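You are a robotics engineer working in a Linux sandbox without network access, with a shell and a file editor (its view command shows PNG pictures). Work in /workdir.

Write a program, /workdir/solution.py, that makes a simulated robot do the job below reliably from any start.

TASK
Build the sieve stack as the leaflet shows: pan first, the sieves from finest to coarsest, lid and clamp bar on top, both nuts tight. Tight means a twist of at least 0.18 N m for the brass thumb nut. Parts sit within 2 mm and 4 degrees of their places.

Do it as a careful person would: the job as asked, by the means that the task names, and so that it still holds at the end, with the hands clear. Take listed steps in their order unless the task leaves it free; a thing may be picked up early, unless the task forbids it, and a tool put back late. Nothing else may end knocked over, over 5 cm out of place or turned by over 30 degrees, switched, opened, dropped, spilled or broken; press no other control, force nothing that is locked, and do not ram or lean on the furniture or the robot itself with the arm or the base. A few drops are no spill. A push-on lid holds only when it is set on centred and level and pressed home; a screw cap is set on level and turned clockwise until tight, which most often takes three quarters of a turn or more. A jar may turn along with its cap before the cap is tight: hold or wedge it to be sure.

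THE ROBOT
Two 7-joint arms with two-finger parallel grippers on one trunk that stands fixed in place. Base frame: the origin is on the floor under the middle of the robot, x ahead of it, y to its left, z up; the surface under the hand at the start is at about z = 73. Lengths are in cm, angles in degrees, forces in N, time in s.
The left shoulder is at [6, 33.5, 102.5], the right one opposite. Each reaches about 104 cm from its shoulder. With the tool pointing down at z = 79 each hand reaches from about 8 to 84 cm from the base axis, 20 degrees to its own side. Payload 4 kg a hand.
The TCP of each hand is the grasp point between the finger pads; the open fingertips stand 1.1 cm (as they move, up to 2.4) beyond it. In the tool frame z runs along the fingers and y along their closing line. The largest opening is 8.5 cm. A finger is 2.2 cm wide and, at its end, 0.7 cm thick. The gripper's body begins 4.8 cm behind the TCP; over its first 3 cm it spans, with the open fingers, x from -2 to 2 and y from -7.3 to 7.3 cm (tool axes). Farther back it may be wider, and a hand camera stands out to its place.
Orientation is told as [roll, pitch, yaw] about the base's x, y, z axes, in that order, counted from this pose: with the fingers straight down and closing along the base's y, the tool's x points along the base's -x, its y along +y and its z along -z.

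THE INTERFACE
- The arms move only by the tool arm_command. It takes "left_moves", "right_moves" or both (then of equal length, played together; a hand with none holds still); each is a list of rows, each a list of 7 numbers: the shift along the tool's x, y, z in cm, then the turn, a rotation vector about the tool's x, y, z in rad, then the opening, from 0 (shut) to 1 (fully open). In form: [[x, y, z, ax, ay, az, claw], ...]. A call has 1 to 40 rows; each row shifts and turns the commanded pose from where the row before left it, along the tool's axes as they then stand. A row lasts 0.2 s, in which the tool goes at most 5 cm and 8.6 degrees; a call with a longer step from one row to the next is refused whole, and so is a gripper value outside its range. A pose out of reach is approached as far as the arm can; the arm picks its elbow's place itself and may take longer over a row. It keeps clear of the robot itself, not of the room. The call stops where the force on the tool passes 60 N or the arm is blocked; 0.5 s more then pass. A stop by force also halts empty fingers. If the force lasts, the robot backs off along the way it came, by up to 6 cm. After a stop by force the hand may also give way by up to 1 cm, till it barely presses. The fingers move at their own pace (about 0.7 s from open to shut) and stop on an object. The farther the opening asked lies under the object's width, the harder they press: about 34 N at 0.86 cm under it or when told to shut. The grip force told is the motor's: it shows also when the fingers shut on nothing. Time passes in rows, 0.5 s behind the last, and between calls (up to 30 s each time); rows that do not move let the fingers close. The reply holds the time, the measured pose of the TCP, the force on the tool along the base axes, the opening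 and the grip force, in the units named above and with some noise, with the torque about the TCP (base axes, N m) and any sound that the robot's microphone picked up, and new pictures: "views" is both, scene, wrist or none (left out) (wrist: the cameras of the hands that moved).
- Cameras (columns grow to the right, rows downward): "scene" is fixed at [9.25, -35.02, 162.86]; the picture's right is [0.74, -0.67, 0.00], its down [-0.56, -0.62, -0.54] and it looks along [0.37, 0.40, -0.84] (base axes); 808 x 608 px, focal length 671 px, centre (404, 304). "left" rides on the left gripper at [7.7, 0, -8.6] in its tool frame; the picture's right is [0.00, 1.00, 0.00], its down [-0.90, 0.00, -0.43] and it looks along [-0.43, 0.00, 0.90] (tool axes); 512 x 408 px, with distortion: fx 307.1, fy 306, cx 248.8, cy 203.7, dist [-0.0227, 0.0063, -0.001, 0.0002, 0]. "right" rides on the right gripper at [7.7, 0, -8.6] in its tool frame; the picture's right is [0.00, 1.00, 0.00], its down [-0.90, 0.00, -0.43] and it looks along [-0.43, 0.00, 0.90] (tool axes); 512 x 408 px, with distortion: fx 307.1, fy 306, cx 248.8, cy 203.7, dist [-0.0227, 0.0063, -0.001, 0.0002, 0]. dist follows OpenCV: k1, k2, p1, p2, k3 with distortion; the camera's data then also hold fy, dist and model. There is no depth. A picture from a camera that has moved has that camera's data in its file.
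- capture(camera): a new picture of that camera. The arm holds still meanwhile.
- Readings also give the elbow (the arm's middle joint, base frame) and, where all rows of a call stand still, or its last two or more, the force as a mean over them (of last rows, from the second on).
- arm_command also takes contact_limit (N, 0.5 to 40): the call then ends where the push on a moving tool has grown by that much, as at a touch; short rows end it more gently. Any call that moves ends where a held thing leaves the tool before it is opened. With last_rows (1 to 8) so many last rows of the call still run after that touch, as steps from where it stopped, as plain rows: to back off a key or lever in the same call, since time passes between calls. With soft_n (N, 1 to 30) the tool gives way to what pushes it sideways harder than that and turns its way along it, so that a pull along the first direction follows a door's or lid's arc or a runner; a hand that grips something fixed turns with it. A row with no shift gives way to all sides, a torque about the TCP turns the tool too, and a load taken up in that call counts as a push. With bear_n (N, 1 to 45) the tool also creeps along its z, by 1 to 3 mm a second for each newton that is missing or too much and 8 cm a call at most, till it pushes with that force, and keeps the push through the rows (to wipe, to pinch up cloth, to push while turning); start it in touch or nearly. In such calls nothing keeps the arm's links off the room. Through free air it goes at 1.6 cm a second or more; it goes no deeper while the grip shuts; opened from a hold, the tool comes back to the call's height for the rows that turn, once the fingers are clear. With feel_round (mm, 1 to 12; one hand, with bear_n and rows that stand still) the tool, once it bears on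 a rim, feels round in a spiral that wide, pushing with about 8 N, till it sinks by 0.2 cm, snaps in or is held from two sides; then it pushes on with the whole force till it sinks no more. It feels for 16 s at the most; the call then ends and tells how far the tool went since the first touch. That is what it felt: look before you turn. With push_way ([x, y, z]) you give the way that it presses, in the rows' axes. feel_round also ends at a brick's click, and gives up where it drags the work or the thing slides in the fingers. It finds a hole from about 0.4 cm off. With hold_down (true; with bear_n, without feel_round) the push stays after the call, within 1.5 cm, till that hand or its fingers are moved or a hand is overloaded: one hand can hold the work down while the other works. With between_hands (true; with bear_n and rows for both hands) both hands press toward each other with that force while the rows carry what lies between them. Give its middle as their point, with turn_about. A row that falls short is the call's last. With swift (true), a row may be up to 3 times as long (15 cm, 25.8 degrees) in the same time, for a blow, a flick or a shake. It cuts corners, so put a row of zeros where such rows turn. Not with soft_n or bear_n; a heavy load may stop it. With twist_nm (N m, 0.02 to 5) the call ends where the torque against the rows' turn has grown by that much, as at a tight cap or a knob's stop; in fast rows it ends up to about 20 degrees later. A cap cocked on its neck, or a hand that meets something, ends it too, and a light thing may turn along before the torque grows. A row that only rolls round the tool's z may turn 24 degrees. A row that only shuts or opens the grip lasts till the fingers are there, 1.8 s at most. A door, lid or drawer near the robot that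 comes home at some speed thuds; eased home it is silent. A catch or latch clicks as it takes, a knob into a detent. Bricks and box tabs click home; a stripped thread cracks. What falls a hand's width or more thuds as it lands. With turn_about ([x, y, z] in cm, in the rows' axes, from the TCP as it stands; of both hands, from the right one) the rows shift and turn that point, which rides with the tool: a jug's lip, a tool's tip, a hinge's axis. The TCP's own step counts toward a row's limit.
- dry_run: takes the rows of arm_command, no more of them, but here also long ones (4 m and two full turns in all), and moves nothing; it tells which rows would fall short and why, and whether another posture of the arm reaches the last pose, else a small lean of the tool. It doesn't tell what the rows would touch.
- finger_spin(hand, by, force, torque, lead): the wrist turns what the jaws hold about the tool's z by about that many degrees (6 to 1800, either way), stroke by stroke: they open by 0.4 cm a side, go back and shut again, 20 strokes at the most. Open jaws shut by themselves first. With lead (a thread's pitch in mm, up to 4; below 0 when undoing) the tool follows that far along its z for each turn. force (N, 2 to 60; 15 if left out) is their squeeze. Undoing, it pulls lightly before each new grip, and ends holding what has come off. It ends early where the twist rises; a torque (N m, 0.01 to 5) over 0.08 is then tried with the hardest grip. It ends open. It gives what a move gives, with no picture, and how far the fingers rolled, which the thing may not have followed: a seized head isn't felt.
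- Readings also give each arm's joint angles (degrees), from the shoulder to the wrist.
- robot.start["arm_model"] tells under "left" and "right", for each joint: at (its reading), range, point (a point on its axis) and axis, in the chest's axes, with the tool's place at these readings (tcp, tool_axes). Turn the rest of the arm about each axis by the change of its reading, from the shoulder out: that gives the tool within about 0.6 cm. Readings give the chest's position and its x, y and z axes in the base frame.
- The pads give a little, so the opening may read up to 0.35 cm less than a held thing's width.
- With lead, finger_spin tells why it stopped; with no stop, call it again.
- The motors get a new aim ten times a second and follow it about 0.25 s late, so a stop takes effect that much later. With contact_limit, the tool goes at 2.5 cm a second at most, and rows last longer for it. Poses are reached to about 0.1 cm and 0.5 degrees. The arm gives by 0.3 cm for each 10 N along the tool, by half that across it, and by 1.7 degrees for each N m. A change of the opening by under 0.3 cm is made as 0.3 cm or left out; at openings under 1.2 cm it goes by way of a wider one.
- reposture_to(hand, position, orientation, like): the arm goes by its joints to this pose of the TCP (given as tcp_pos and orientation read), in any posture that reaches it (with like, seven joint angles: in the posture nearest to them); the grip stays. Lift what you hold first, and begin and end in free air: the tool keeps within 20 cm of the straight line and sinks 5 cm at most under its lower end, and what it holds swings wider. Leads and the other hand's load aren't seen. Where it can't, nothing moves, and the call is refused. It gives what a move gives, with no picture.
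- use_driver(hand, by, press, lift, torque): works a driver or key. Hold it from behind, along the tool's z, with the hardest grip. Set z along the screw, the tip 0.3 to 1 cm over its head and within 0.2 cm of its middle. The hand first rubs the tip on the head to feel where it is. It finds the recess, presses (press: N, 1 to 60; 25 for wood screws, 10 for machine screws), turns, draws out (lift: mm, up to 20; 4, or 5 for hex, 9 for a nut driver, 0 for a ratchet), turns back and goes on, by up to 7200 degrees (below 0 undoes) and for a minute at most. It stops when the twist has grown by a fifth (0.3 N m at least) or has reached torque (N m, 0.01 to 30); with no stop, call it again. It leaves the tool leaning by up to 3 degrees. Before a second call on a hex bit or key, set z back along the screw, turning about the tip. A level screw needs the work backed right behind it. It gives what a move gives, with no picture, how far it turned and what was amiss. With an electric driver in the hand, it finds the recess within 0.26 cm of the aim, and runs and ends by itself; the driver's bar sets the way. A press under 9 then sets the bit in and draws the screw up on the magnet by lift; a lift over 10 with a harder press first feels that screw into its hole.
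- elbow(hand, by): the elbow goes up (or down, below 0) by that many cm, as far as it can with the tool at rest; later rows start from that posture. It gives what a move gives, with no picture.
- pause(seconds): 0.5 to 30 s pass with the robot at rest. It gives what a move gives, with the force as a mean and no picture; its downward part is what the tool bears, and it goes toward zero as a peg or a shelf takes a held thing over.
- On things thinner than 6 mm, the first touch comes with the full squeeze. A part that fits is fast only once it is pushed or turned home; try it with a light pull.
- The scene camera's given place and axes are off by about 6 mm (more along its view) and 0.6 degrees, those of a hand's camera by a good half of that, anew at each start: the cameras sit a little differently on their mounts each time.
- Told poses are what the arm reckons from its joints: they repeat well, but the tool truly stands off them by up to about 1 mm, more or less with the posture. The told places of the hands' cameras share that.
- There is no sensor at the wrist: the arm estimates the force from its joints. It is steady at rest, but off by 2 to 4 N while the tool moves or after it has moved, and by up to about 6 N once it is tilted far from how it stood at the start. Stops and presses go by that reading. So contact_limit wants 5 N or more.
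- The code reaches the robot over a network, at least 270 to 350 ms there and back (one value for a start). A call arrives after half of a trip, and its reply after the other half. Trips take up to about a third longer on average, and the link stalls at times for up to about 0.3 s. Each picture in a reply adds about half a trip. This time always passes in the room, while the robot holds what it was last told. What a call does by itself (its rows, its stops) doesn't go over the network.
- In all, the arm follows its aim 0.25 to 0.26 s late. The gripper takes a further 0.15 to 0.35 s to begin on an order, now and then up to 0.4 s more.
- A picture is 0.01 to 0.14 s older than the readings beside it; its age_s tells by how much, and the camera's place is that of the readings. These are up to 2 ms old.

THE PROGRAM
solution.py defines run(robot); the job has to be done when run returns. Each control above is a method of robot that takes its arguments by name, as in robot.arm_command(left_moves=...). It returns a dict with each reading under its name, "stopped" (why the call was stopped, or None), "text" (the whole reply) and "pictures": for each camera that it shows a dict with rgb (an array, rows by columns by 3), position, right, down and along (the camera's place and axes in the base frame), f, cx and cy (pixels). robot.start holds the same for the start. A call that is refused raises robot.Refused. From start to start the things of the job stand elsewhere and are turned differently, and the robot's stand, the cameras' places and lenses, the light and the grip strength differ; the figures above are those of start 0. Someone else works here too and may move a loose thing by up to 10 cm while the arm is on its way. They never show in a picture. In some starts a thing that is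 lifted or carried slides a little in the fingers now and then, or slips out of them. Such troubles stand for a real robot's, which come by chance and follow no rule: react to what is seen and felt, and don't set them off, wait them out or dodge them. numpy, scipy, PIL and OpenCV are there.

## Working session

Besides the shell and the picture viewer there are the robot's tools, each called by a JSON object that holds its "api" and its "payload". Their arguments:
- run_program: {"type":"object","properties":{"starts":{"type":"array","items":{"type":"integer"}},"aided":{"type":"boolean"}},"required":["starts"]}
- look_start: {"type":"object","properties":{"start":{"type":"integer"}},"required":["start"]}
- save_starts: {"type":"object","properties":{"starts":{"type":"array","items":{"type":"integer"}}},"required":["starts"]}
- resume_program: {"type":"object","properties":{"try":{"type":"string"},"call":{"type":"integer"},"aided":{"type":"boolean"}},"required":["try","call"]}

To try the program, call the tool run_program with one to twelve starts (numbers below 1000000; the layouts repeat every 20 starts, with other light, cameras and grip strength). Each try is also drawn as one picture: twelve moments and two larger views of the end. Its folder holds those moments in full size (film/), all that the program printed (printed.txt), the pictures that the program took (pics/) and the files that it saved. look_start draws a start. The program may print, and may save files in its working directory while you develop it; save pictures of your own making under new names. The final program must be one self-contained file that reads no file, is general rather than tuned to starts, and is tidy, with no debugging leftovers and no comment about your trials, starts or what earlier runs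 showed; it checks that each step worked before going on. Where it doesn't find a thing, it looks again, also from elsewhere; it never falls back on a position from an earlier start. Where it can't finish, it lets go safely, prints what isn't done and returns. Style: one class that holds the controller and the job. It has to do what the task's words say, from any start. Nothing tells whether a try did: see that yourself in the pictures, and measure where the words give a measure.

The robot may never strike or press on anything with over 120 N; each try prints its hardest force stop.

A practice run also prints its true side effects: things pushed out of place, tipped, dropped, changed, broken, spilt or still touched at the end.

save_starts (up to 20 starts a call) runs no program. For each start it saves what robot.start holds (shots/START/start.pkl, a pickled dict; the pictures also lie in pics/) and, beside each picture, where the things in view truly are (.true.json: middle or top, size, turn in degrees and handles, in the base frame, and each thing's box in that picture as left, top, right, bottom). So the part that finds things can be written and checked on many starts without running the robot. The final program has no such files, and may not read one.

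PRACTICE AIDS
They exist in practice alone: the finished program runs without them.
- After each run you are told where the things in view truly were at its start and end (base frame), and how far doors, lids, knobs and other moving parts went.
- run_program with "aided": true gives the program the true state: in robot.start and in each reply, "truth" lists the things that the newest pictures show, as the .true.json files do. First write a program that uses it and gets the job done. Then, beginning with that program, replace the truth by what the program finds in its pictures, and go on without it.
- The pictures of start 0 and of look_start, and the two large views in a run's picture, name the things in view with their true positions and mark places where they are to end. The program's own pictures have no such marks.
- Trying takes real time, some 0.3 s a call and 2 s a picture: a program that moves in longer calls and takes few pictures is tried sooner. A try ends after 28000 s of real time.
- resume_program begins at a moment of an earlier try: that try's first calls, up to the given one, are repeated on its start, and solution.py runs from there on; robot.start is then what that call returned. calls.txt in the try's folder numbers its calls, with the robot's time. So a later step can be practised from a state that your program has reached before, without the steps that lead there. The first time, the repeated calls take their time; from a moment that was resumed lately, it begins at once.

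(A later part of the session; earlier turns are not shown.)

```bash
cd /workdir && wc -l dev/p*.py && ls runs | tail -20
```

```text
   24 dev/p0_head.py
  200 dev/p1_geom.py
  150 dev/p2_track.py
  421 dev/p3_parts.py
  189 dev/p4_plan.py
  108 dev/p5_grasp.py
  161 dev/p6_arm.py
  469 dev/p7_job.py
    2 dev/p9_run.py
 1724 total
014_start13
014_start14
014_start2
014_start3
014_start5
014_start6
014_start7
014_start9
015_start20
015_start21
015_start22
015_start23
015_start24
015_start25
015_start26
015_start27
015_start28
015_start29
015_start30
015_start31
```

```bash
cd /workdir && cat dev/p0*.py dev/p1*.py dev/p2*.py
```

```text
import functools
import itertools
import math
from types import SimpleNamespace

import cv2
import numpy as np
from scipy.spatial import cKDTree
from scipy.spatial.transform import Rotation

UP = np.array([0.0, 0.0, 1.0])
CAMERA_MOUNT = np.array([[0.0, -0.90259, -0.43050, 7.7],
                         [1.0, 0.0, 0.0, 0.0],
                         [0.0, -0.43050, 0.90259, -8.6],
                         [0.0, 0.0, 0.0, 1.0]])
FREE = np.array([2.0, 2.0, 2.0, 30.0, 30.0, 30.0])
LEVEL = np.array([2.0, 2.0, 2.0, 1e12, 1e12, 30.0])
RESTING = np.array([2.0, 2.0, 1e12, 1e12, 1e12, 30.0])
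HELD = np.array([60.0, 1e4, 150.0, 1e6, 4000.0, 1e6])
SLID = np.array([5.0, 1e4, 5.0, 1e6, 30.0, 1e6])
COARSE, FINE = (9, 7, 5, 3.5), (5, 3.5, 2.5, 2, 1.5, 1.5)
TABLE_Z = 73.0


# ---------------------------------------------------------------- poses

def pose(rotation=None, place=(0.0, 0.0, 0.0)):
    """A 4 x 4 transform."""
    result = np.eye(4)
    if rotation is not None:
        result[:3, :3] = rotation
    result[:3, 3] = place
    return result


def shift(x=0.0, y=0.0, z=0.0):
    return pose(None, (x, y, z))


def turn(axis, degrees):
    """A turn about "x", "y", "z" or a unit vector."""
    vector = np.eye(3)["xyz".index(axis)] if isinstance(axis, str) else np.asarray(axis, float)
    return pose(cv2.Rodrigues(vector * math.radians(degrees))[0])


def inverse(transform):
    rotation = transform[:3, :3].T
    return pose(rotation, -rotation @ transform[:3, 3])


def carry(transform, points):
    return np.asarray(points, float) @ transform[:3, :3].T + transform[:3, 3]


def unit(vectors):
    vectors = np.asarray(vectors, float)
    return vectors / np.maximum(np.linalg.norm(vectors, axis=-1, keepdims=True), 1e-9)


def rotation_vector(rotation):
    return Rotation.from_matrix(rotation[:3, :3]).as_rotvec()


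def angle_between(a, b):
    return math.degrees(math.acos(np.clip(unit(a) @ unit(b), -1.0, 1.0)))


def tilt(transform):
    return angle_between(transform[:3, 2], UP)


def align(source, target):
    """The shortest turn that takes one direction to another."""
    axis = np.cross(source, target)
    if np.linalg.norm(axis) < 1e-9:
        axis = np.cross(source, np.eye(3)[np.argmin(np.abs(source))])
    return turn(unit(axis), angle_between(source, target))


def nudge(transform, step):
    """The transform shifted by step[:3] and turned by step[3:] about its own origin."""
    return pose(cv2.Rodrigues(np.asarray(step[3:], float))[0] @ transform[:3, :3],
                transform[:3, 3] + step[:3])


# ---------------------------------------------------------------- shapes

def cylinder(radius, low, high, x=0.0, y=0.0, bore=0.0):
    """An upright cylinder, or with a bore a tube."""
    return SimpleNamespace(radius=radius, bore=bore, low=np.array([x - radius, y - radius, low]),
                           high=np.array([x + radius, y + radius, high]))


def box(xs, ys, zs):
    low, high = np.sort([xs, ys, zs]).T
    return SimpleNamespace(radius=0.0, bore=0.0, low=low, high=high)


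def circle(radius, z, x=0.0, y=0.0):
    """Points and tangents along a level circle."""
    angles = np.linspace(0, 2 * np.pi, int(np.clip(2 * np.pi * radius / 0.3, 16, 72)), endpoint=False)
    cos, sin, zero = np.cos(angles), np.sin(angles), np.zeros_like(angles)
    return np.c_[x + radius * cos, y + radius * sin, z + zero, -sin, cos, zero]


def line(start, end):
    """Points and tangents along a straight edge."""
    start, end = np.asarray(start, float), np.asarray(end, float)
    count = max(2, int(np.linalg.norm(end - start) / 0.35))
    parts = (np.arange(count)[:, None] + 0.5) / count
    return np.c_[start + parts * (end - start), np.tile(unit(end - start), (count, 1))]


def rims(*profile, y=0.0):
    """Circles round an upright axis, each given as (radius, height)."""
    return [circle(radius, z, 0.0, y) for radius, z in profile]


def corners(solid):
    return np.array(list(itertools.product(*zip(solid.low, solid.high))))


def box_edges(solid, low_too=True):
    return [line(a, b) for a, b in itertools.combinations(corners(solid), 2)
            if np.count_nonzero(a != b) == 1 and (low_too or min(a[2], b[2]) > solid.low[2])]


def skin(solids, spacing=1.4):
    """Points spread over the surfaces of the solids."""
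    clouds = []
    for solid in solids:
        steps = [np.linspace(low, high, math.ceil((high - low) / spacing) + 1)
                 for low, high in zip(solid.low, solid.high)]
        if solid.radius:
            x, y = (solid.low[:2] + solid.high[:2]) / 2
            clouds += [circle(solid.radius, z, x, y)[::3, :3] for z in steps[2]]
        else:
            grid = np.array(list(itertools.product(*steps)))
            clouds.append(grid[((grid == solid.low) | (grid == solid.high)).any(1)])
    return np.vstack(clouds)


def shape(solids, edges=(np.zeros((0, 6)),), **traits):
    """A rigid body: its solids, the edges that pictures show of it, its bounds and whether it is round."""
    low, high = np.min([solid.low for solid in solids], axis=0), np.max([solid.high for solid in solids], axis=0)
    return SimpleNamespace(solids=solids, edges=np.vstack(edges), low=low, high=high,
                           round=all(solid.radius for solid in solids), **traits)


def outline(body, eye):
    """The body's edges, with the sides of its cylinders as seen from a point in its frame."""
    edges = [body.edges]
    for solid in body.solids:
        middle = (solid.low[:2] + solid.high[:2]) / 2
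        distance = np.linalg.norm(eye[:2] - middle)
        if solid.radius and distance > 1.2 * solid.radius and solid.high[2] - solid.low[2] > 1.0:
            toward, cos = (eye[:2] - middle) / distance, solid.radius / distance
            across = np.array([-toward[1], toward[0]]) * math.sqrt(1 - cos * cos)
            for side in (across, -across):
                x, y = middle + solid.radius * (cos * toward + side)
                edges.append(line((x, y, solid.low[2]), (x, y, solid.high[2])))
    return np.vstack(edges)


def hidden(solids, eye, points, margin):
    """Which points the solids, grown by the margin, hide from the eye."""
    rays = eye - points
    rays[np.abs(rays) < 1e-9] = 1e-9
    result = np.zeros(len(points), bool)
    for solid in solids:
        near, far = (solid.low - margin - points) / rays, (solid.high + margin - points) / rays
        enter, leave = np.minimum(near, far).max(1), np.maximum(near, far).min(1)
        if solid.radius:
            offset = points[:, :2] - (solid.low[:2] + solid.high[:2]) / 2
            square = (rays[:, :2] ** 2).sum(1)
            closest = -(offset * rays[:, :2]).sum(1) / square
            half = closest ** 2 - ((offset ** 2).sum(1) - (solid.radius + margin) ** 2) / square
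            root = np.where(half > 0, np.sqrt(np.abs(half)), -1.0)
            enter, leave = np.maximum(enter, closest - root), np.minimum(leave, closest + root)
        enter, leave = np.maximum(enter, 0.0), np.minimum(leave, 1.0)
        blocked = enter < leave
        if solid.bore:
            widest = np.maximum(*(((offset + end[:, None] * rays[:, :2]) ** 2).sum(1) for end in (enter, leave)))
            blocked &= widest > (solid.bore - margin) ** 2
        result |= blocked
    return result


def gap_to(solids, points):
    """Each point's distance from the nearest solid; below zero inside one."""
    result = np.full(points.shape[:-1], np.inf)
    for solid in solids:
        offset = points - (solid.low + solid.high) / 2
        beyond = np.abs(offset) - (solid.high - solid.low) / 2
        if solid.radius:
            radius = np.hypot(offset[..., 0], offset[..., 1])
            radial = np.maximum(radius - solid.radius, solid.bore - radius if solid.bore else -np.inf)
            beyond = np.stack([radial, beyond[..., 2]], -1)
        outside = np.sqrt((np.maximum(beyond, 0.0) ** 2).sum(-1))
        result = np.minimum(result, outside + np.minimum(beyond.max(-1), 0.0))
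    return result


def fingertip(width):
    """How far the fingertips stand beyond the TCP at an opening."""
    return math.sqrt(5.75 ** 2 - (width / 2 - 0.55) ** 2) - 3.3


def finger_solids(width):
    """The fingers and their links in the tool's frame."""
    tip, half = fingertip(width), width / 2
    solids = []
    for side in (1, -1):
        def span(inner, outer):
            return side * inner, side * outer
        solids += [box((-1.1, 1.1), span(half, half + 0.7), (tip - 3.75, tip)),
                   box((-0.9, 0.9), span(half + 0.6, half + 1.35), (tip - 3.75, tip - 0.5)),
                   box((-1.4, 1.4), span(half, half + 1.8), (tip - 4.3, tip - 3.7)),
                   box((-1.6, 1.6), span(half, half + 3.2), (tip - 5.2, tip - 4.3)),
                   box((-2.0, 2.0), span(0.3 + half / 2, 4.4 + 0.75 * half), (tip - 6.8, tip - 5.2)),
                   box((-2.0, 2.0), span(0.0, 6.4 + 0.28 * half), (-9.4, tip - 6.8))]
    return solids + [box((-2.0, 2.0), (-3.0, 3.0), (-10.0, -4.8))]


# ---------------------------------------------------------------- fitting shapes to pictures

def make_view(picture, hand=None, width=0.0):
    """A picture with its camera; told is the camera's pose as the robot gives it."""
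    axes = np.array([picture["right"], picture["down"], picture["along"]], float).T
    told = pose(Rotation.from_matrix(axes).as_matrix(), picture["position"])
    image = cv2.GaussianBlur(np.asarray(picture["rgb"], np.float32), (0, 0), 0.6)
    return SimpleNamespace(
        image=image, hand=hand, told=told, camera=told, fingers=finger_solids(width) if hand else [],
        tool=told @ inverse(CAMERA_MOUNT), dist=np.asarray(picture.get("dist", np.zeros(5)), float),
        focal=np.array([picture["f"], picture.get("fy", picture["f"])], float),
        centre=np.array([picture["cx"], picture["cy"]], float))


def project(view, points):
    """Pixels and depths of points of the base frame."""
    local = carry(inverse(view.camera), points)
    depth = np.maximum(local[..., 2], 1e-3)
    x, y = np.clip(local[..., 0] / depth, -3, 3), np.clip(local[..., 1] / depth, -3, 3)
    k1, k2, p1, p2, k3 = view.dist
    r = x * x + y * y
    gain = 1 + r * (k1 + r * (k2 + r * k3))
    bent = np.stack([x * gain + 2 * p1 * x * y + p2 * (r + 2 * x * x),
                     y * gain + 2 * p2 * x * y + p1 * (r + 2 * y * y)], -1)
    return bent * view.focal + view.centre, local[..., 2]


def in_sight(view, points, others=(), margin=0.25):
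    """Which points lie in the picture, hidden neither by the fingers nor by the other things."""
    pixels, depth = project(view, points)
    height, width = view.image.shape[:2]
    seen = (depth > 2) & (pixels > 3).all(1) & (pixels < (width - 4, height - 4)).all(1)
    for solids, place, grown in [(view.fingers, view.tool, margin)] + [(o.body.solids, o.pose, 0.1) for o in others]:
        back = inverse(place)
        seen[seen] = ~hidden(solids, carry(back, view.camera[:3, 3]), carry(back, points[seen]), grown)
    return seen


def sample(image, pixels):
    """Colours at an array of pixels of any shape."""
    flat = pixels.reshape(len(pixels), -1, 2).astype(np.float32)
    colours = cv2.remap(image, flat, None, cv2.INTER_LINEAR, borderMode=cv2.BORDER_REPLICATE)
    return colours.reshape(pixels.shape[:-1] + image.shape[2:])


def visible_edges(view, body, place, others):
    """The edges of the body that the view shows, in the body's frame."""
    eye = carry(inverse(place), view.camera[:3, 3])
    edges = outline(body, eye)
    edges = edges[~hidden(body.solids, eye, edges[:, :3], -0.02)]
    edges = edges[in_sight(view, carry(place, edges[:, :3]), others)]
    if len(edges) < 2:
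        return edges[:0]
    points, tangents = carry(place, edges[:, :3]), edges[:, 3:] @ place[:3, :3].T
    pixels = project(view, points)[0]
    along = project(view, points + 0.01 * tangents)[0] - pixels
    across = unit(along)[:, ::-1] * (1, -1)
    pairs = cKDTree(pixels).query_pairs(3.0, output_type="ndarray")
    apart = np.abs(((pixels[pairs[:, 0]] - pixels[pairs[:, 1]]) * across[pairs[:, 0]]).sum(1))
    separate = np.linalg.norm(points[pairs[:, 0]] - points[pairs[:, 1]], axis=1) > 0.6
    keep = np.linalg.norm(along, axis=1) > 0.002 * view.focal[0] / np.linalg.norm(points - view.camera[:3, 3], axis=1)
    keep[pairs[separate & (apart > 0.4) & (apart < 1.8)].ravel()] = False
    return edges[keep]


def match_edges(view, points, tangents, reach):
    """For each edge point: the offset in pixels to the picture's edge, that edge's strength from
    0 to 1, and how many pixels the point goes that way for each cm along the base's axes."""
    pixels, depth = project(view, points)
    along = unit(project(view, points + 0.01 * tangents)[0] - pixels)
    across = along[:, ::-1] * (1, -1)
    steps = np.arange(-math.ceil(2 * reach) - 2, math.ceil(2 * reach) + 3) / 2
    grid = (pixels[:, None, None] + steps[:, None, None] * across[:, None, None]
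            + np.array([-1.5, 0.0, 1.5])[:, None] * along[:, None, None])
    profile = sample(view.image, grid).mean(2)
    slope = np.linalg.norm(profile[:, 2:] - profile[:, :-2], axis=2)
    before, at, after = slope[:, :-2], slope[:, 1:-1], slope[:, 2:]
    contrast = at / (profile[:, 2:-2].mean(2) + 40.0)
    strength = np.where((at >= before) & (at > after), contrast ** 2 / (contrast ** 2 + 0.06 ** 2), 0.0)
    best = np.argmax(strength * contrast ** 0.3 * np.exp(-1.5 * (steps[2:-2] / reach) ** 2), axis=1)
    pick = np.arange(len(points)), best
    bend = np.minimum(before[pick] - 2 * at[pick] + after[pick], -1e-6)
    offset = steps[2:-2][best] + 0.25 * np.clip((before[pick] - after[pick]) / bend, -1, 1)
    slant = (across * (pixels - view.centre)).sum(1)
    gradient = np.c_[across * view.focal, -slant] / depth[:, None] @ view.camera[:3, :3].T
    return offset, strength[pick], gradient


def edge_equations(view, edges, place, reach):
    """Weighted rows that ask for the step of the pose which lays the edges on the picture's."""
    points = carry(place, edges[:, :3])
    offset, strength, gradient = match_edges(view, points, edges[:, 3:] @ place[:3, :3].T, reach)
    rows = np.c_[gradient, np.cross(points - place[:3, 3], gradient)]
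    return rows, offset, strength


def robust_solve(rows, offset, strength, scale, stiffness, pull=0.0):
    """Least squares that discounts offsets well over the scale; stiffness holds each unknown to pull."""
    step = np.zeros(rows.shape[1])
    for _ in range(3):
        weights = strength / (1 + ((offset - rows @ step) / scale) ** 2)
        step = np.linalg.solve(rows.T @ (rows * weights[:, None]) + np.diag(stiffness),
                               rows.T @ (weights * offset) + stiffness * pull)
    return step


def fit(body, place, views, others=(), reaches=FINE, stiffness=FREE, prior=None):
    """The pose near the given one at which the body's edges match the views, and the share that do.
    The stiffness holds the pose to the prior along the tool's axes; without one it damps along the base's."""
    axes = np.eye(6) if prior is None else np.kron(np.eye(2), views[0].tool[:3, :3])
    for index, reach in enumerate(reaches):
        if index % 2 == 0:
            shown = [(view, visible_edges(view, body, place, others)) for view in views]
            shown = [(view, edges) for view, edges in shown if len(edges) >= 8]
        if not shown:
            return place, 0.0
        parts = [edge_equations(view, edges, place, reach) for view, edges in shown]
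        rows, offset, strength = (np.concatenate(column) for column in zip(*parts))
        anchor = place if prior is None else prior
        pull = np.r_[anchor[:3, 3] - place[:3, 3], rotation_vector(anchor[:3, :3] @ place[:3, :3].T)]
        step = axes @ robust_solve(rows @ axes, offset, strength, 0.35 * reach, stiffness, pull @ axes)
        moved = nudge(place, step)
        place = pose((align(place[:3, 2], moved[:3, 2]) @ place)[:3, :3], moved[:3, 3]) if body.round else moved
    matched = strength * np.exp(-((offset - rows @ step) / 0.9) ** 2)
    return place, float(matched.sum() / (len(matched) + 10))


def fit_mount(base, views):
    """The error of a hand camera's mount and the base's pose, from views of the base."""
    error, place = np.eye(4), base.pose
    stiffness = np.r_[LEVEL, [4.0] * 3, [1e4] * 3]
    for reach in (9, 7, 5, 4, 3, 2.5, 2, 1.5, 1.5):
        parts = []
        for view in views:
            view.camera = view.told @ error
            edges = visible_edges(view, base.body, place, ())
            if len(edges) >= 8:
                rows, offset, strength = edge_equations(view, edges, place, reach)
                about_camera = rows[:, 3:] + np.cross(place[:3, 3] - view.camera[:3, 3], rows[:, :3])
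                axes = view.told[:3, :3]
                parts.append((np.c_[rows, -rows[:, :3] @ axes, -about_camera @ axes], offset, strength))
        if not parts:
            return np.eye(4), base.pose, 0.0
        rows, offset, strength = (np.concatenate(column) for column in zip(*parts))
        pull = np.r_[np.zeros(6), -error[:3, 3], -rotation_vector(error)]
        step = robust_solve(rows, offset, strength, 0.35 * reach, stiffness, pull)
        place, error = nudge(place, step[:6]), nudge(error, step[6:])
    return error, place, float(np.mean(strength * np.exp(-((offset - rows @ step) / 0.9) ** 2)))
```

```bash
cd /workdir && cat dev/p3*.py
```

```text
# ---------------------------------------------------------------- the things of the job

POST_Y, STUD_TOP = 6.4, 19.8
PLATE = box((-5.5, 5.5), (-8.5, 8.5), (0.0, 2.2))
BEAM = box((-7.98, 7.98), (-1.3, 1.3), (0.0, 1.17))
PLANK = box((-12.0, 12.0), (-36.0, 36.0), (-1.0, 0.0))

BASE = shape([PLATE] + [cylinder(radius, low, high, y=y) for y in (-POST_Y, POST_Y)
                        for radius, low, high in ((0.645, 2.2, 17.5), (0.39, 17.5, 19.7), (0.3, 19.7, STUD_TOP))],
             box_edges(PLATE, low_too=False) + rims((3.69, 2.2))
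             + [rim for y in (-POST_Y, POST_Y) for rim in rims((0.645, 2.2), (0.645, 17.5), (0.3, STUD_TOP), y=y)])
BOARD = shape([PLANK], box_edges(PLANK, low_too=False))
TABLE = shape([box((-200.0, 200.0), (-200.0, 200.0), (-30.0, 0.0))])
WALL = shape([box((-200.0, 200.0), (-200.0, -62.0), (0.0, 200.0))])
LEAFLET = shape([box((-0.3, 6.0), (-21.5, 21.5), (0.0, 30.0))])


def grasp(pinch, width, opening, depths, slants, cost=0.0, slides=(0,), floor=-np.inf, faces=False):
    """A way to hold a body. The pads close on the pinch along the body's y, or with faces along its z; the pinch lies
    one of the depths beyond the TCP. The tool may lean about the closing line by the slants and hold off the pinch
    by the slides. The fingertips stay over the floor."""
    frame = shift(*pinch) @ (turn("z", math.degrees(math.atan2(pinch[1], pinch[0])) - 90) @ turn("x", -90)
                             if faces else np.eye(4))
    return SimpleNamespace(frame=frame, width=width, opening=opening, depths=depths, slants=slants, cost=cost,
                           slides=slides, floor=floor, sides=(0, 180) if any(pinch[:2]) else (0,))


# The loose parts.
#   paint    points on the faces that have its colour
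#   leans    the ways it mostly lies, as (degrees, in how many directions)
#   grasps   the grasp in which it is fitted, then those for a part that has fallen badly
#   rests    the leans at which it may be let go, with their costs: it rights itself, or at 90 lies on its side
#   entry    how far it goes down into its seat; play: how far off it may be and still go in
#   thread   how far it is then screwed down
SLIGHT, ALL_ROUND = (0, 9, 18, 27), range(30, 151, 15)
RING_SOLIDS = [cylinder(3.6, 0.0, 0.77), cylinder(3.96, 0.77, 3.4, bore=3.7), cylinder(3.7, 0.77, 0.96)]
RING_RIMS = rims((3.96, 3.4), (3.7, 3.4), (3.96, 0.77), (3.7, 0.96), (3.6, 0.0))
RING_TRAITS = dict(paint=np.vstack(rims((3.83, 3.4), (3.96, 1.5), (3.96, 2.7), (3.7, 1.7), (3.7, 2.7))),
                   grasps=[grasp((0.0, 3.745, 2.5), 0.5, 3.0, (1.7,), SLIGHT, floor=1.3),
                           grasp((0.0, 0.0, 1.6), 7.8, 8.5, (0.4,), ALL_ROUND, cost=1.0),
                           grasp((3.0, 0.0, 1.7), 3.3, 5.5, (1.2,), (0,), cost=4.0, faces=True)],
                   leans=((0, 1), (13, 4)), rests={0: 0.0, 25: 1.0, 45: 2.0, 55: 4.0, 90: 12.0},
                   entry=0.7, play=0.15, thread=0.0)
PAN = shape(RING_SOLIDS, RING_RIMS, **RING_TRAITS)
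SIEVE = shape(RING_SOLIDS, RING_RIMS + rims((3.4, 0.96)), **RING_TRAITS)
LID = shape([cylinder(3.6, 0.0, 0.77), cylinder(3.93, 0.77, 1.1), cylinder(1.375, 1.1, 2.38)],
            rims((3.93, 1.1), (1.375, 1.1), (1.375, 2.38), (3.6, 0.0)),
            paint=np.vstack(rims((3.4, 1.1), (2.2, 1.1), (3.0, 0.0))),
            grasps=[grasp((0.0, 0.0, 1.9), 2.75, 5.5, (1.8,), SLIGHT + (40,), floor=1.35),
                    grasp((0.0, 0.0, 0.93), 7.75, 8.5, (0.4, 0.8), ALL_ROUND, cost=1.0),
                    grasp((2.8, 0.0, 0.55), 1.0, 3.5, (1.6,), (0,), cost=3.0, faces=True)],
            leans=((0, 1), (13, 4)), rests={0: 0.0, 25: 1.0, 45: 2.0, 68: 4.0}, entry=0.7, play=0.15, thread=0.0)
BAR = shape([BEAM], box_edges(BEAM) + [circle(0.42, z, x) for x in (-POST_Y, POST_Y) for z in (0.0, 1.17)],
            paint=np.vstack([line((-5.5, y, z), (5.5, y, z)) for y, z in ((0, 0), (0, 1.17), (-1.3, 0.6), (1.3, 0.6))]),
            grasps=[grasp((0.0, 0.0, 0.85), 2.6, 4.5, (1.8,), SLIGHT + (45,), slides=(0, 2, 3.3), floor=0.28),
                    grasp((0.0, 0.3, 0.585), 1.1, 2.8, (1.8,), (0, 20, 40), cost=2.0, slides=(0, 3.3), faces=True)],
            leans=((0, 1), (7, 4)), rests={0: 0.0, 45: 2.0}, entry=2.3, play=0.12, thread=0.0)
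NUT = shape([cylinder(1.5, 0.0, 0.31), cylinder(1.1, 0.31, 0.67), cylinder(1.5, 0.67, 1.9), cylinder(1.2, 1.9, 2.0)],
            rims((1.5, 0.0), (1.5, 0.31), (1.5, 0.67), (1.5, 1.9), (0.39, 2.0), (0.39, 0.0)),
            paint=np.vstack(rims((0.9, 0.0), (0.9, 2.0), (1.5, 1.3))),
            grasps=[grasp((0.0, 0.0, 1.05), 3.0, 5.0, (1.8,), (0,), floor=0.3),
                    grasp((0.0, 0.0, 1.05), 3.0, 5.0, (1.8,), (15, 30, 45, 60), floor=0.3),
                    grasp((0.0, 0.0, 1.35), 3.0, 5.0, (1.8,), (75, 90, 105)),
                    grasp((0.0, 0.0, 0.6), 3.0, 5.0, (1.8, 2.1), (120, 135, 150))],
            leans=((0, 1), (26, 6), (90, 12), (180, 1)), rests={0: 0.0, 15: 0.5, 30: 1.5, 90: 8.0},
            entry=0.3, play=0.08, thread=0.8)

# The stack from the bottom up: each part's name, shape, colour, and its place in the frame of the base.
STACK = [("pan", PAN, "grey", shift(z=1.5)),
         ("finest sieve", SIEVE, "blue", shift(z=4.2)),
         ("fine sieve", SIEVE, "green", shift(z=6.9)),
         ("medium sieve", SIEVE, "gold", shift(z=9.6)),
         ("coarse sieve", SIEVE, "red", shift(z=12.3)),
         ("lid", LID, "grey", shift(z=15.0)),
         ("clamp bar", BAR, "grey", shift(z=17.5) @ turn("z", 90)),
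         ("left nut", NUT, "gold", shift(0.0, POST_Y, 18.7)),
         ("right nut", NUT, "gold", shift(0.0, -POST_Y, 18.7))]
THREAD_PITCH = 0.125

# Log ratios red/green and blue/green, counted from those of the wooden table.
COLOURS = {"wood": (0.02, 0.0), "grey": (-0.17, 0.25), "blue": (-0.67, 0.79), "green": (-0.82, -0.27),
           "red": (1.0, 0.1), "gold": (0.07, -0.75)}
GRID = 0.4
GRID_X, GRID_Y = np.meshgrid(np.arange(14.0, 100.0, GRID), np.arange(-70.0, 70.0, GRID), indexing="ij")


def thing(name, body, colour="grey", seat=None, place=None):
    """Something on the table. grasp is the way it is held and grip its pose in the frame of the tool that holds it;
    tried lists the tool poses from which it could not be taken."""
    return SimpleNamespace(name=name, body=body, colour=colour, seat=seat, pose=place,
                           grasp=None, grip=None, views=[], tried=[], done=False)


def middle(body, place):
    return carry(place, (body.low + body.high) / 2)


def upturned(body):
    """The turn that puts the body upside down where it is."""
    return shift(z=body.high[2]) @ turn("x", 180)


def lowest(body, place):
    return carry(place, body.edges[:, :3])[:, 2].min()


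# ---------------------------------------------------------------- finding them

def log_ratios(colours):
    logs = np.log(colours + 6.0)
    return logs[..., [0, 2]] - logs[..., 1:2]


def likeness(colours, wood, colour):
    """From 0 to 1, how surely each of the colours is the named one."""
    ratios = log_ratios(colours) - wood
    distances = {name: np.linalg.norm(ratios - centre, axis=-1) for name, centre in COLOURS.items()}
    own = distances.pop(colour)
    return np.clip(0.5 + (np.min(list(distances.values()), axis=0) - own) / 0.15, 0.0, 1.0)


def colour_share(view, points, colour):
    """For each point, how surely the view shows that colour there."""
    return likeness(sample(view.image, project(view, points)[0][None])[0], view.wood, colour)


def seen_cells(view, height, others=()):
    """The cells of the plan that the view shows at a height, and their points."""
    points = np.stack([GRID_X, GRID_Y, np.full_like(GRID_X, height)], -1).reshape(-1, 3)
    cells = np.flatnonzero(in_sight(view, points, others))
    cells = cells[::len(cells) // 32000 + 1]
    return cells, points[cells]


def wood_colour(views):
    """The colour that most of the table has in these views."""
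    colours = []
    for view in views:
        points = seen_cells(view, TABLE_Z)[1]
        if len(points):
            colours.append(sample(view.image, project(view, points)[0][None])[0])
    ratios = log_ratios(np.vstack(colours))
    return np.median(ratios[ratios[:, 1] <= np.percentile(ratios[:, 1], 75)], axis=0)


def colour_plan(views, colour, height, others=()):
    """The table from above: how much of a colour the views show in each cell, and how well they see it."""
    total, weight = np.zeros(GRID_X.size), np.zeros(GRID_X.size)
    for view in views:
        cells, points = seen_cells(view, height, others)
        if len(cells):
            rays = view.camera[:3, 3] - points
            steepness = (rays[:, 2] / np.linalg.norm(rays, axis=1)) ** 4
            total[cells] += steepness * colour_share(view, points, colour)
            weight[cells] += steepness
    return (total / np.maximum(weight, 1e-9)).reshape(GRID_X.shape), (weight > 0).reshape(GRID_X.shape) * 1.0


def stencil(body, yaw, behind):
    """The body's outline from above and a band round it, as masks on the plan's grid."""
    count = int((np.abs([body.low[:2], body.high[:2]]).max() + 5.0) / GRID)
    x, y = np.meshgrid(*[np.arange(-count, count + 1) * GRID] * 2, indexing="ij")
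    points = carry(turn("z", -yaw), np.stack([x, y, np.full_like(x, 0.9)], -1))
    gap = gap_to(body.solids, points)
    return (gap < 0.1) * 1.0, ((gap > 0.7) & (gap < 2.2) & (behind | (points[..., 0] < 0))) * 1.0


def outline_peaks(plan, body, yaws, allowed, count, behind=True):
    """The places and turns at which the body's outline matches the plan best."""
    colour, seen = plan
    best, best_yaw = np.full(colour.shape, -1.0), np.zeros(colour.shape)
    for yaw in yaws:
        means = []
        for mask in stencil(body, yaw, behind):
            cover = cv2.filter2D(seen, -1, mask, borderType=cv2.BORDER_CONSTANT)
            found = cv2.filter2D(colour, -1, mask, borderType=cv2.BORDER_CONSTANT)
            means.append(found / np.maximum(cover, 0.6 * mask.sum()))
        match = np.where(allowed, means[0] - means[1], -1.0)
        best_yaw[match > best] = yaw
        best = np.maximum(best, match)
    peaks = []
    while len(peaks) < count and best.max() > 0.08:
        cell = np.unravel_index(best.argmax(), best.shape)
        peaks.append((shift(GRID_X[cell], GRID_Y[cell]) @ turn("z", best_yaw[cell]), best[cell]))
        best[np.hypot(GRID_X - GRID_X[cell], GRID_Y - GRID_Y[cell]) < 3.5] = -1.0
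    return peaks


def likeliest(body, fits, views, others):
    """The best of several fits. Upside down a round body shows fewer edges, so there their number counts too."""
    def evidence(result):
        place, score = result
        counted = body.round and score > 0.25
        return (score - 0.25) * (sum(len(visible_edges(view, body, place, others)) for view in views) if counted else 1)

    return max(fits, key=evidence)


def best_fit(body, guesses, views, others=(), stiffness=FREE, keep=3):
    """The best of the fits that begin at the guesses."""
    rough = sorted((fit(body, guess, views, others, COARSE, stiffness) for guess in guesses), key=lambda r: -r[1])
    return likeliest(body, [fit(body, place, views, others, FINE, stiffness) for place, _ in rough[:keep]], views, others)


def find_base(views):
    """The base's likeliest pose and how well it matches."""
    plan = colour_plan(views, "grey", TABLE_Z + 3.0)
    peaks = outline_peaks(plan, BASE, range(-90, 90, 6), plan[1] > 0, 5)
    guesses = [shift(z=TABLE_Z + 1.0) @ place for place, _ in peaks]
    return best_fit(BASE, guesses, views, stiffness=LEVEL) if guesses else (None, 0.0)


def find_leaflet(views, base):
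    """The pose of the leaflet that leans behind the base, or None where the views do not show it."""
    plan = colour_plan(views, "grey", TABLE_Z, [base])
    foot = shape([box((0.0, 3.0), (-21.0, 21.0), (0.0, 1.0))])
    peaks = outline_peaks(plan, foot, range(-32, 33, 2), GRID_X > base.pose[0, 3] + 12.0, 1, behind=False)
    return shift(z=TABLE_Z) @ peaks[0][0] @ turn("y", 27) if peaks and peaks[0][1] > 0.4 else None


def lying_guesses(body, spot, leans):
    """Poses in which the body may lie over a spot; leans lists (degrees, in how many directions)."""
    guesses = []
    for lean, count in leans:
        for heading in np.arange(count) * 360.0 / count:
            place = spot @ turn((math.cos(math.radians(heading)), math.sin(math.radians(heading)), 0.0), lean)
            place = place @ shift(*-middle(body, np.eye(4)))
            guesses.append(shift(z=TABLE_Z + (0.1 if lean % 90 else 0.7) - lowest(body, place)) @ place)
    return guesses


def shows_colour(part, place, views):
    """The share of the part's painted faces that has its colour in the views."""
    shares = []
    for view in views:
        points = part.body.paint[:, :3]
        eye = carry(inverse(place), view.camera[:3, 3])
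        points = carry(place, points[~hidden(part.body.solids, eye, points, -0.02)])
        points = points[in_sight(view, points)]
        shares += list(colour_share(view, points, part.colour)) if len(points) else []
    return sum(shares) / (len(shares) + 5)


def views_of(place, views, count):
    """The views that show a place best."""
    showing = [view for view in views if in_sight(view, place[None, :3, 3] + UP)[0]]
    return sorted(showing, key=lambda view: np.linalg.norm(view.camera[:3, 3] - place[:3, 3]))[:count]


def colour_peaks(part, views, others, allowed):
    """The spots, among the allowed cells of the plan, where the part's colour and outline show best."""
    plan = colour_plan(views, part.colour, TABLE_Z + 0.7 + 0.6 * part.body.high[2], others[:1])
    for other in others:
        cells = np.stack([GRID_X, GRID_Y, np.full_like(GRID_X, middle(other.body, other.pose)[2])], -1)
        cells = carry(inverse(other.pose), cells)
        cells[..., 2] = 0.85
        allowed = allowed & (gap_to(other.body.solids, cells) > 0.7 * part.body.high[1])
    peaks = outline_peaks(plan, part.body, range(-90, 90, 6) if part.body is BAR else [0], allowed, 3)
    return [spot for spot, match in peaks if match >= 0.5 * peaks[0][1]]


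def find_lying(part, views, others, spots):
    """Fits of the part, each with how well it matches, that lie on the table at the spots."""
    fits = []
    for spot in spots:
        near = views_of(shift(z=TABLE_Z + 1.0) @ spot, views, 4)
        if near:
            place, score = best_fit(part.body, lying_guesses(part.body, spot, part.body.leans), near, others)
            if abs(lowest(part.body, place) - TABLE_Z - 0.5) < 1.2 and shows_colour(part, place, near) > 0.3:
                fits.append((place, score))
    return fits


def settled(body, place, score, views, others):
    """The fit laid flat on the board or the table, if that matches about as well as the free one."""
    lean = 90.0 * round(tilt(place) / 90.0)
    if abs(tilt(place) - lean) > 14.0:
        return place, score
    axis = place[:3, 2] * (1, 1, 0) if lean == 90.0 else UP * math.cos(math.radians(lean))
    centre = middle(body, place)
    flat = shift(*centre) @ align(place[:3, 2], axis) @ shift(*-centre) @ place
    height = lowest(body, flat) - TABLE_Z
    if not -0.6 < height < 1.6:
        return place, score
    flat, flat_score = fit(body, shift(z=(height > 0.5) - height) @ flat, views, others, FINE, RESTING)
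    return (flat, flat_score) if flat_score > score - 0.04 else (place, score)


# ---------------------------------------------------------------- finding a part that has fallen

VOXEL, VOXELS = 0.5, (60, 60, 50)


def over_sphere(count):
    """Directions spread evenly over the sphere, from the top down."""
    z, angle = 1.0 - 2.0 * (np.arange(count) + 0.5) / count, 2.39996 * np.arange(count)
    return np.c_[np.sqrt(1 - z * z) * np.cos(angle), np.sqrt(1 - z * z) * np.sin(angle), z]


EDGE_WAYS = over_sphere(60)[:30]


def attitudes(body):
    """Turns of the body, one of which is near to any way that it may lie."""
    ways = over_sphere(max(int(14.0 * body.high[0] ** 2), 80))
    if body.round:
        return [align(UP, way) for way in ways]
    return [turn("z", math.degrees(math.atan2(y, x))) @ turn("y", -math.degrees(math.asin(z))) @ turn("x", roll)
            for x, y, z in ways[:len(ways) // 2] for roll in (0, 60, 120)]


def strange_edges(view, colour, others):
    """For each of 12 directions in the picture, how far each pixel is from an edge that runs so,
    borders on the colour and belongs neither to the fingers nor to the others."""
    logs = 1000.0 * np.log(view.image + 40.0)
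    dx, dy = cv2.Sobel(logs, -1, 1, 0), cv2.Sobel(logs, -1, 0, 1)
    known = np.zeros(view.image.shape[:2], np.uint8)
    for solid in view.fingers:
        pixels, depth = project(view, carry(view.tool, corners(solid)))
        if depth.min() > 1.0:
            cv2.fillConvexPoly(known, cv2.convexHull(pixels.astype(np.int32)), 1)
    known = cv2.dilate(known, np.ones((11, 11)))
    for other in others:
        shown = visible_edges(view, other.body, other.pose, [one for one in others if one is not other])
        ends = [project(view, carry(other.pose, shown[:, :3] + way * shown[:, 3:]))[0] for way in (-0.2, 0.2)]
        cv2.polylines(known, list(np.stack(ends, 1).round().astype(np.int32)), False, 1, 3)
    edges = cv2.Canny(dx.astype(np.int16), dy.astype(np.int16), 200, 400, L2gradient=True) > 0
    edges &= (known == 0) & (cv2.blur(likeness(view.image, view.wood, colour), (7, 7)) > 0.15)
    doubled = np.arctan2(-2.0 * (dx * dy).sum(2), (dy * dy - dx * dx).sum(2))
    return np.minimum([cv2.distanceTransform(np.uint8(~edges | (np.cos(doubled - way) < 0.8)), cv2.DIST_L2, 3)
                       for way in np.arange(12) * math.tau / 12], 100.0)


def edge_support(view, strange, points, ways, slack):
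    """For each of the ways and each point, from 0 to 1, how near the view has a strange edge that runs that way.
    The slack is in cm; edges that run every way, as in a mesh, do not count."""
    pixels, depth = project(view, points)
    inside = np.clip(pixels, 0, np.array(strange.shape[:0:-1]) - 1)
    column, row = inside.round().astype(int).T
    near = np.exp(-(strange[:, row, column] * (depth / view.focal[0] / slack).astype(np.float32)) ** 2)
    near = np.maximum(near - near.mean(0), 0.0) * ((inside == pixels).all(1) & (depth > 5.0))
    x, y = ((pixels - view.centre) / view.focal).astype(np.float32).T
    right, down, along = np.moveaxis(ways @ view.camera[:3, :3], -1, 0).astype(np.float32)
    sectors = np.round(np.arctan2(down - y * along, right - x * along) * (12 / math.pi)).astype(np.int8) % 12
    return near[sectors, np.arange(len(points))]


def strange_share(part, place, views, stranges, others):
    """The share of the part's edges, at a pose, that lie on strange edges of the views."""
    support = []
    for view, strange in zip(views, stranges):
        shown = visible_edges(view, part.body, place, others)
        support += list(edge_support(view, strange, carry(place, shown[:, :3]), shown[:, 3:] @ place[:3, :3].T, 0.2))
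    return sum(support) / (len(support) + 10)


def fallen_guesses(body, views, stranges, spot, count):
    """The poses round a spot, at any height and in any attitude, for which most strange edges of the views vote."""
    centre = middle(body, np.eye(4))
    points = np.r_[spot[:2] - VOXEL * VOXELS[0] / 2, TABLE_Z - VOXEL] + VOXEL * np.indices(VOXELS).reshape(3, -1).T
    votes = sum(edge_support(view, strange, points, EDGE_WAYS[:, None], 0.45) for view, strange in zip(views, stranges))
    margin = 20 * VOXELS[1] * VOXELS[2]
    votes = np.pad(np.uint16(600.0 * (votes / len(views)) ** 1.5), ((0, 0), (margin, margin)))
    edges = body.edges[::len(body.edges) // 70 + 1]
    results = []
    for attitude in attitudes(body):
        shown = edges[~hidden(body.solids, carry(attitude.T, 40.0 * UP), edges[:, :3], -0.15)]
        steps = np.round(carry(attitude, shown[:, :3] - centre) / VOXEL).astype(int)
        ways = np.abs(carry(attitude, shown[:, 3:]) @ EDGE_WAYS.T).argmax(1)
        total = np.zeros(len(points), np.uint16)
        for first, way in zip(margin + steps @ (VOXELS[1] * VOXELS[2], VOXELS[2], 1), ways):
            total += votes[way, first:first + len(points)]
        best = total.argmax()
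        results.append((total[best] / (len(shown) + 10), shift(*points[best]) @ attitude @ shift(*-centre)))
    return [place for _, place in sorted(results, key=lambda result: -result[0])[:count]]


def apart(points, distance):
    """The points without those that lie near an earlier one."""
    kept = []
    for point in points:
        if all(np.linalg.norm((point - other)[:2]) > distance for other in kept):
            kept.append(point)
    return kept


def is_borne(body, place, others):
    """Whether the body can rest at this pose: it is sunk into none of the others, and they bear it on all sides."""
    points = carry(place, skin(body.solids, 0.6))
    gaps = np.min([gap_to(other.body.solids, carry(inverse(other.pose), points)) for other in others], axis=0)
    contacts = points[gaps < 0.6] - middle(body, place)
    return -1.0 < gaps.min() < 0.6 and (contacts @ circle(1.0, 0.0)[:, :3].T).max(0).min() > -0.8


def twins(body):
    """The changes of pose after which the body looks much the same."""
    if body.round:
        return [shift(z=z) @ upturned(body) for z in (-0.6, 0.0, 0.6)]
    return ([shift(x) for x in (-1.4, -0.7, 0.7, 1.4)]
            + [shift(0.0, y, z) @ turn("x", roll) @ shift(0.0, -y, -z)
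               for y in (-1.3, 1.3) for z in (0.0, 1.17) for roll in (-60, 60)])


def find_fallen(part, views, others, spot, guesses):
    """The likeliest fit of the part round a spot that explains strange edges, with how well it matches; or None."""
    body, views = part.body, views_of(shift(*spot), views, 5)
    if len(views) < 2:
        return None
    stranges = [strange_edges(view, part.colour, others) for view in views]

    def likeliest_from(starts):
        fits = [fit(body, start, views, others, COARSE[1:] + FINE) for start in starts]
        fits = [(place, score) for place, score in fits if len(views_of(place, views, 2)) == 2
                and shows_colour(part, place, views) > 0.3 and strange_share(part, place, views, stranges, others) > 0.15]
        return likeliest(body, fits, views, others) if fits else None

    rough = [fit(body, guess, views, others, COARSE) for guess in guesses + fallen_guesses(body, views, stranges, spot, 20)]
    best = likeliest_from(place for place, _ in sorted(rough, key=lambda result: -result[1])[:6])
    for _ in range(2 if body is BAR else 1):
        best = best and likeliest_from([best[0]] + [best[0] @ twin for twin in twins(body)])
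    return best
```

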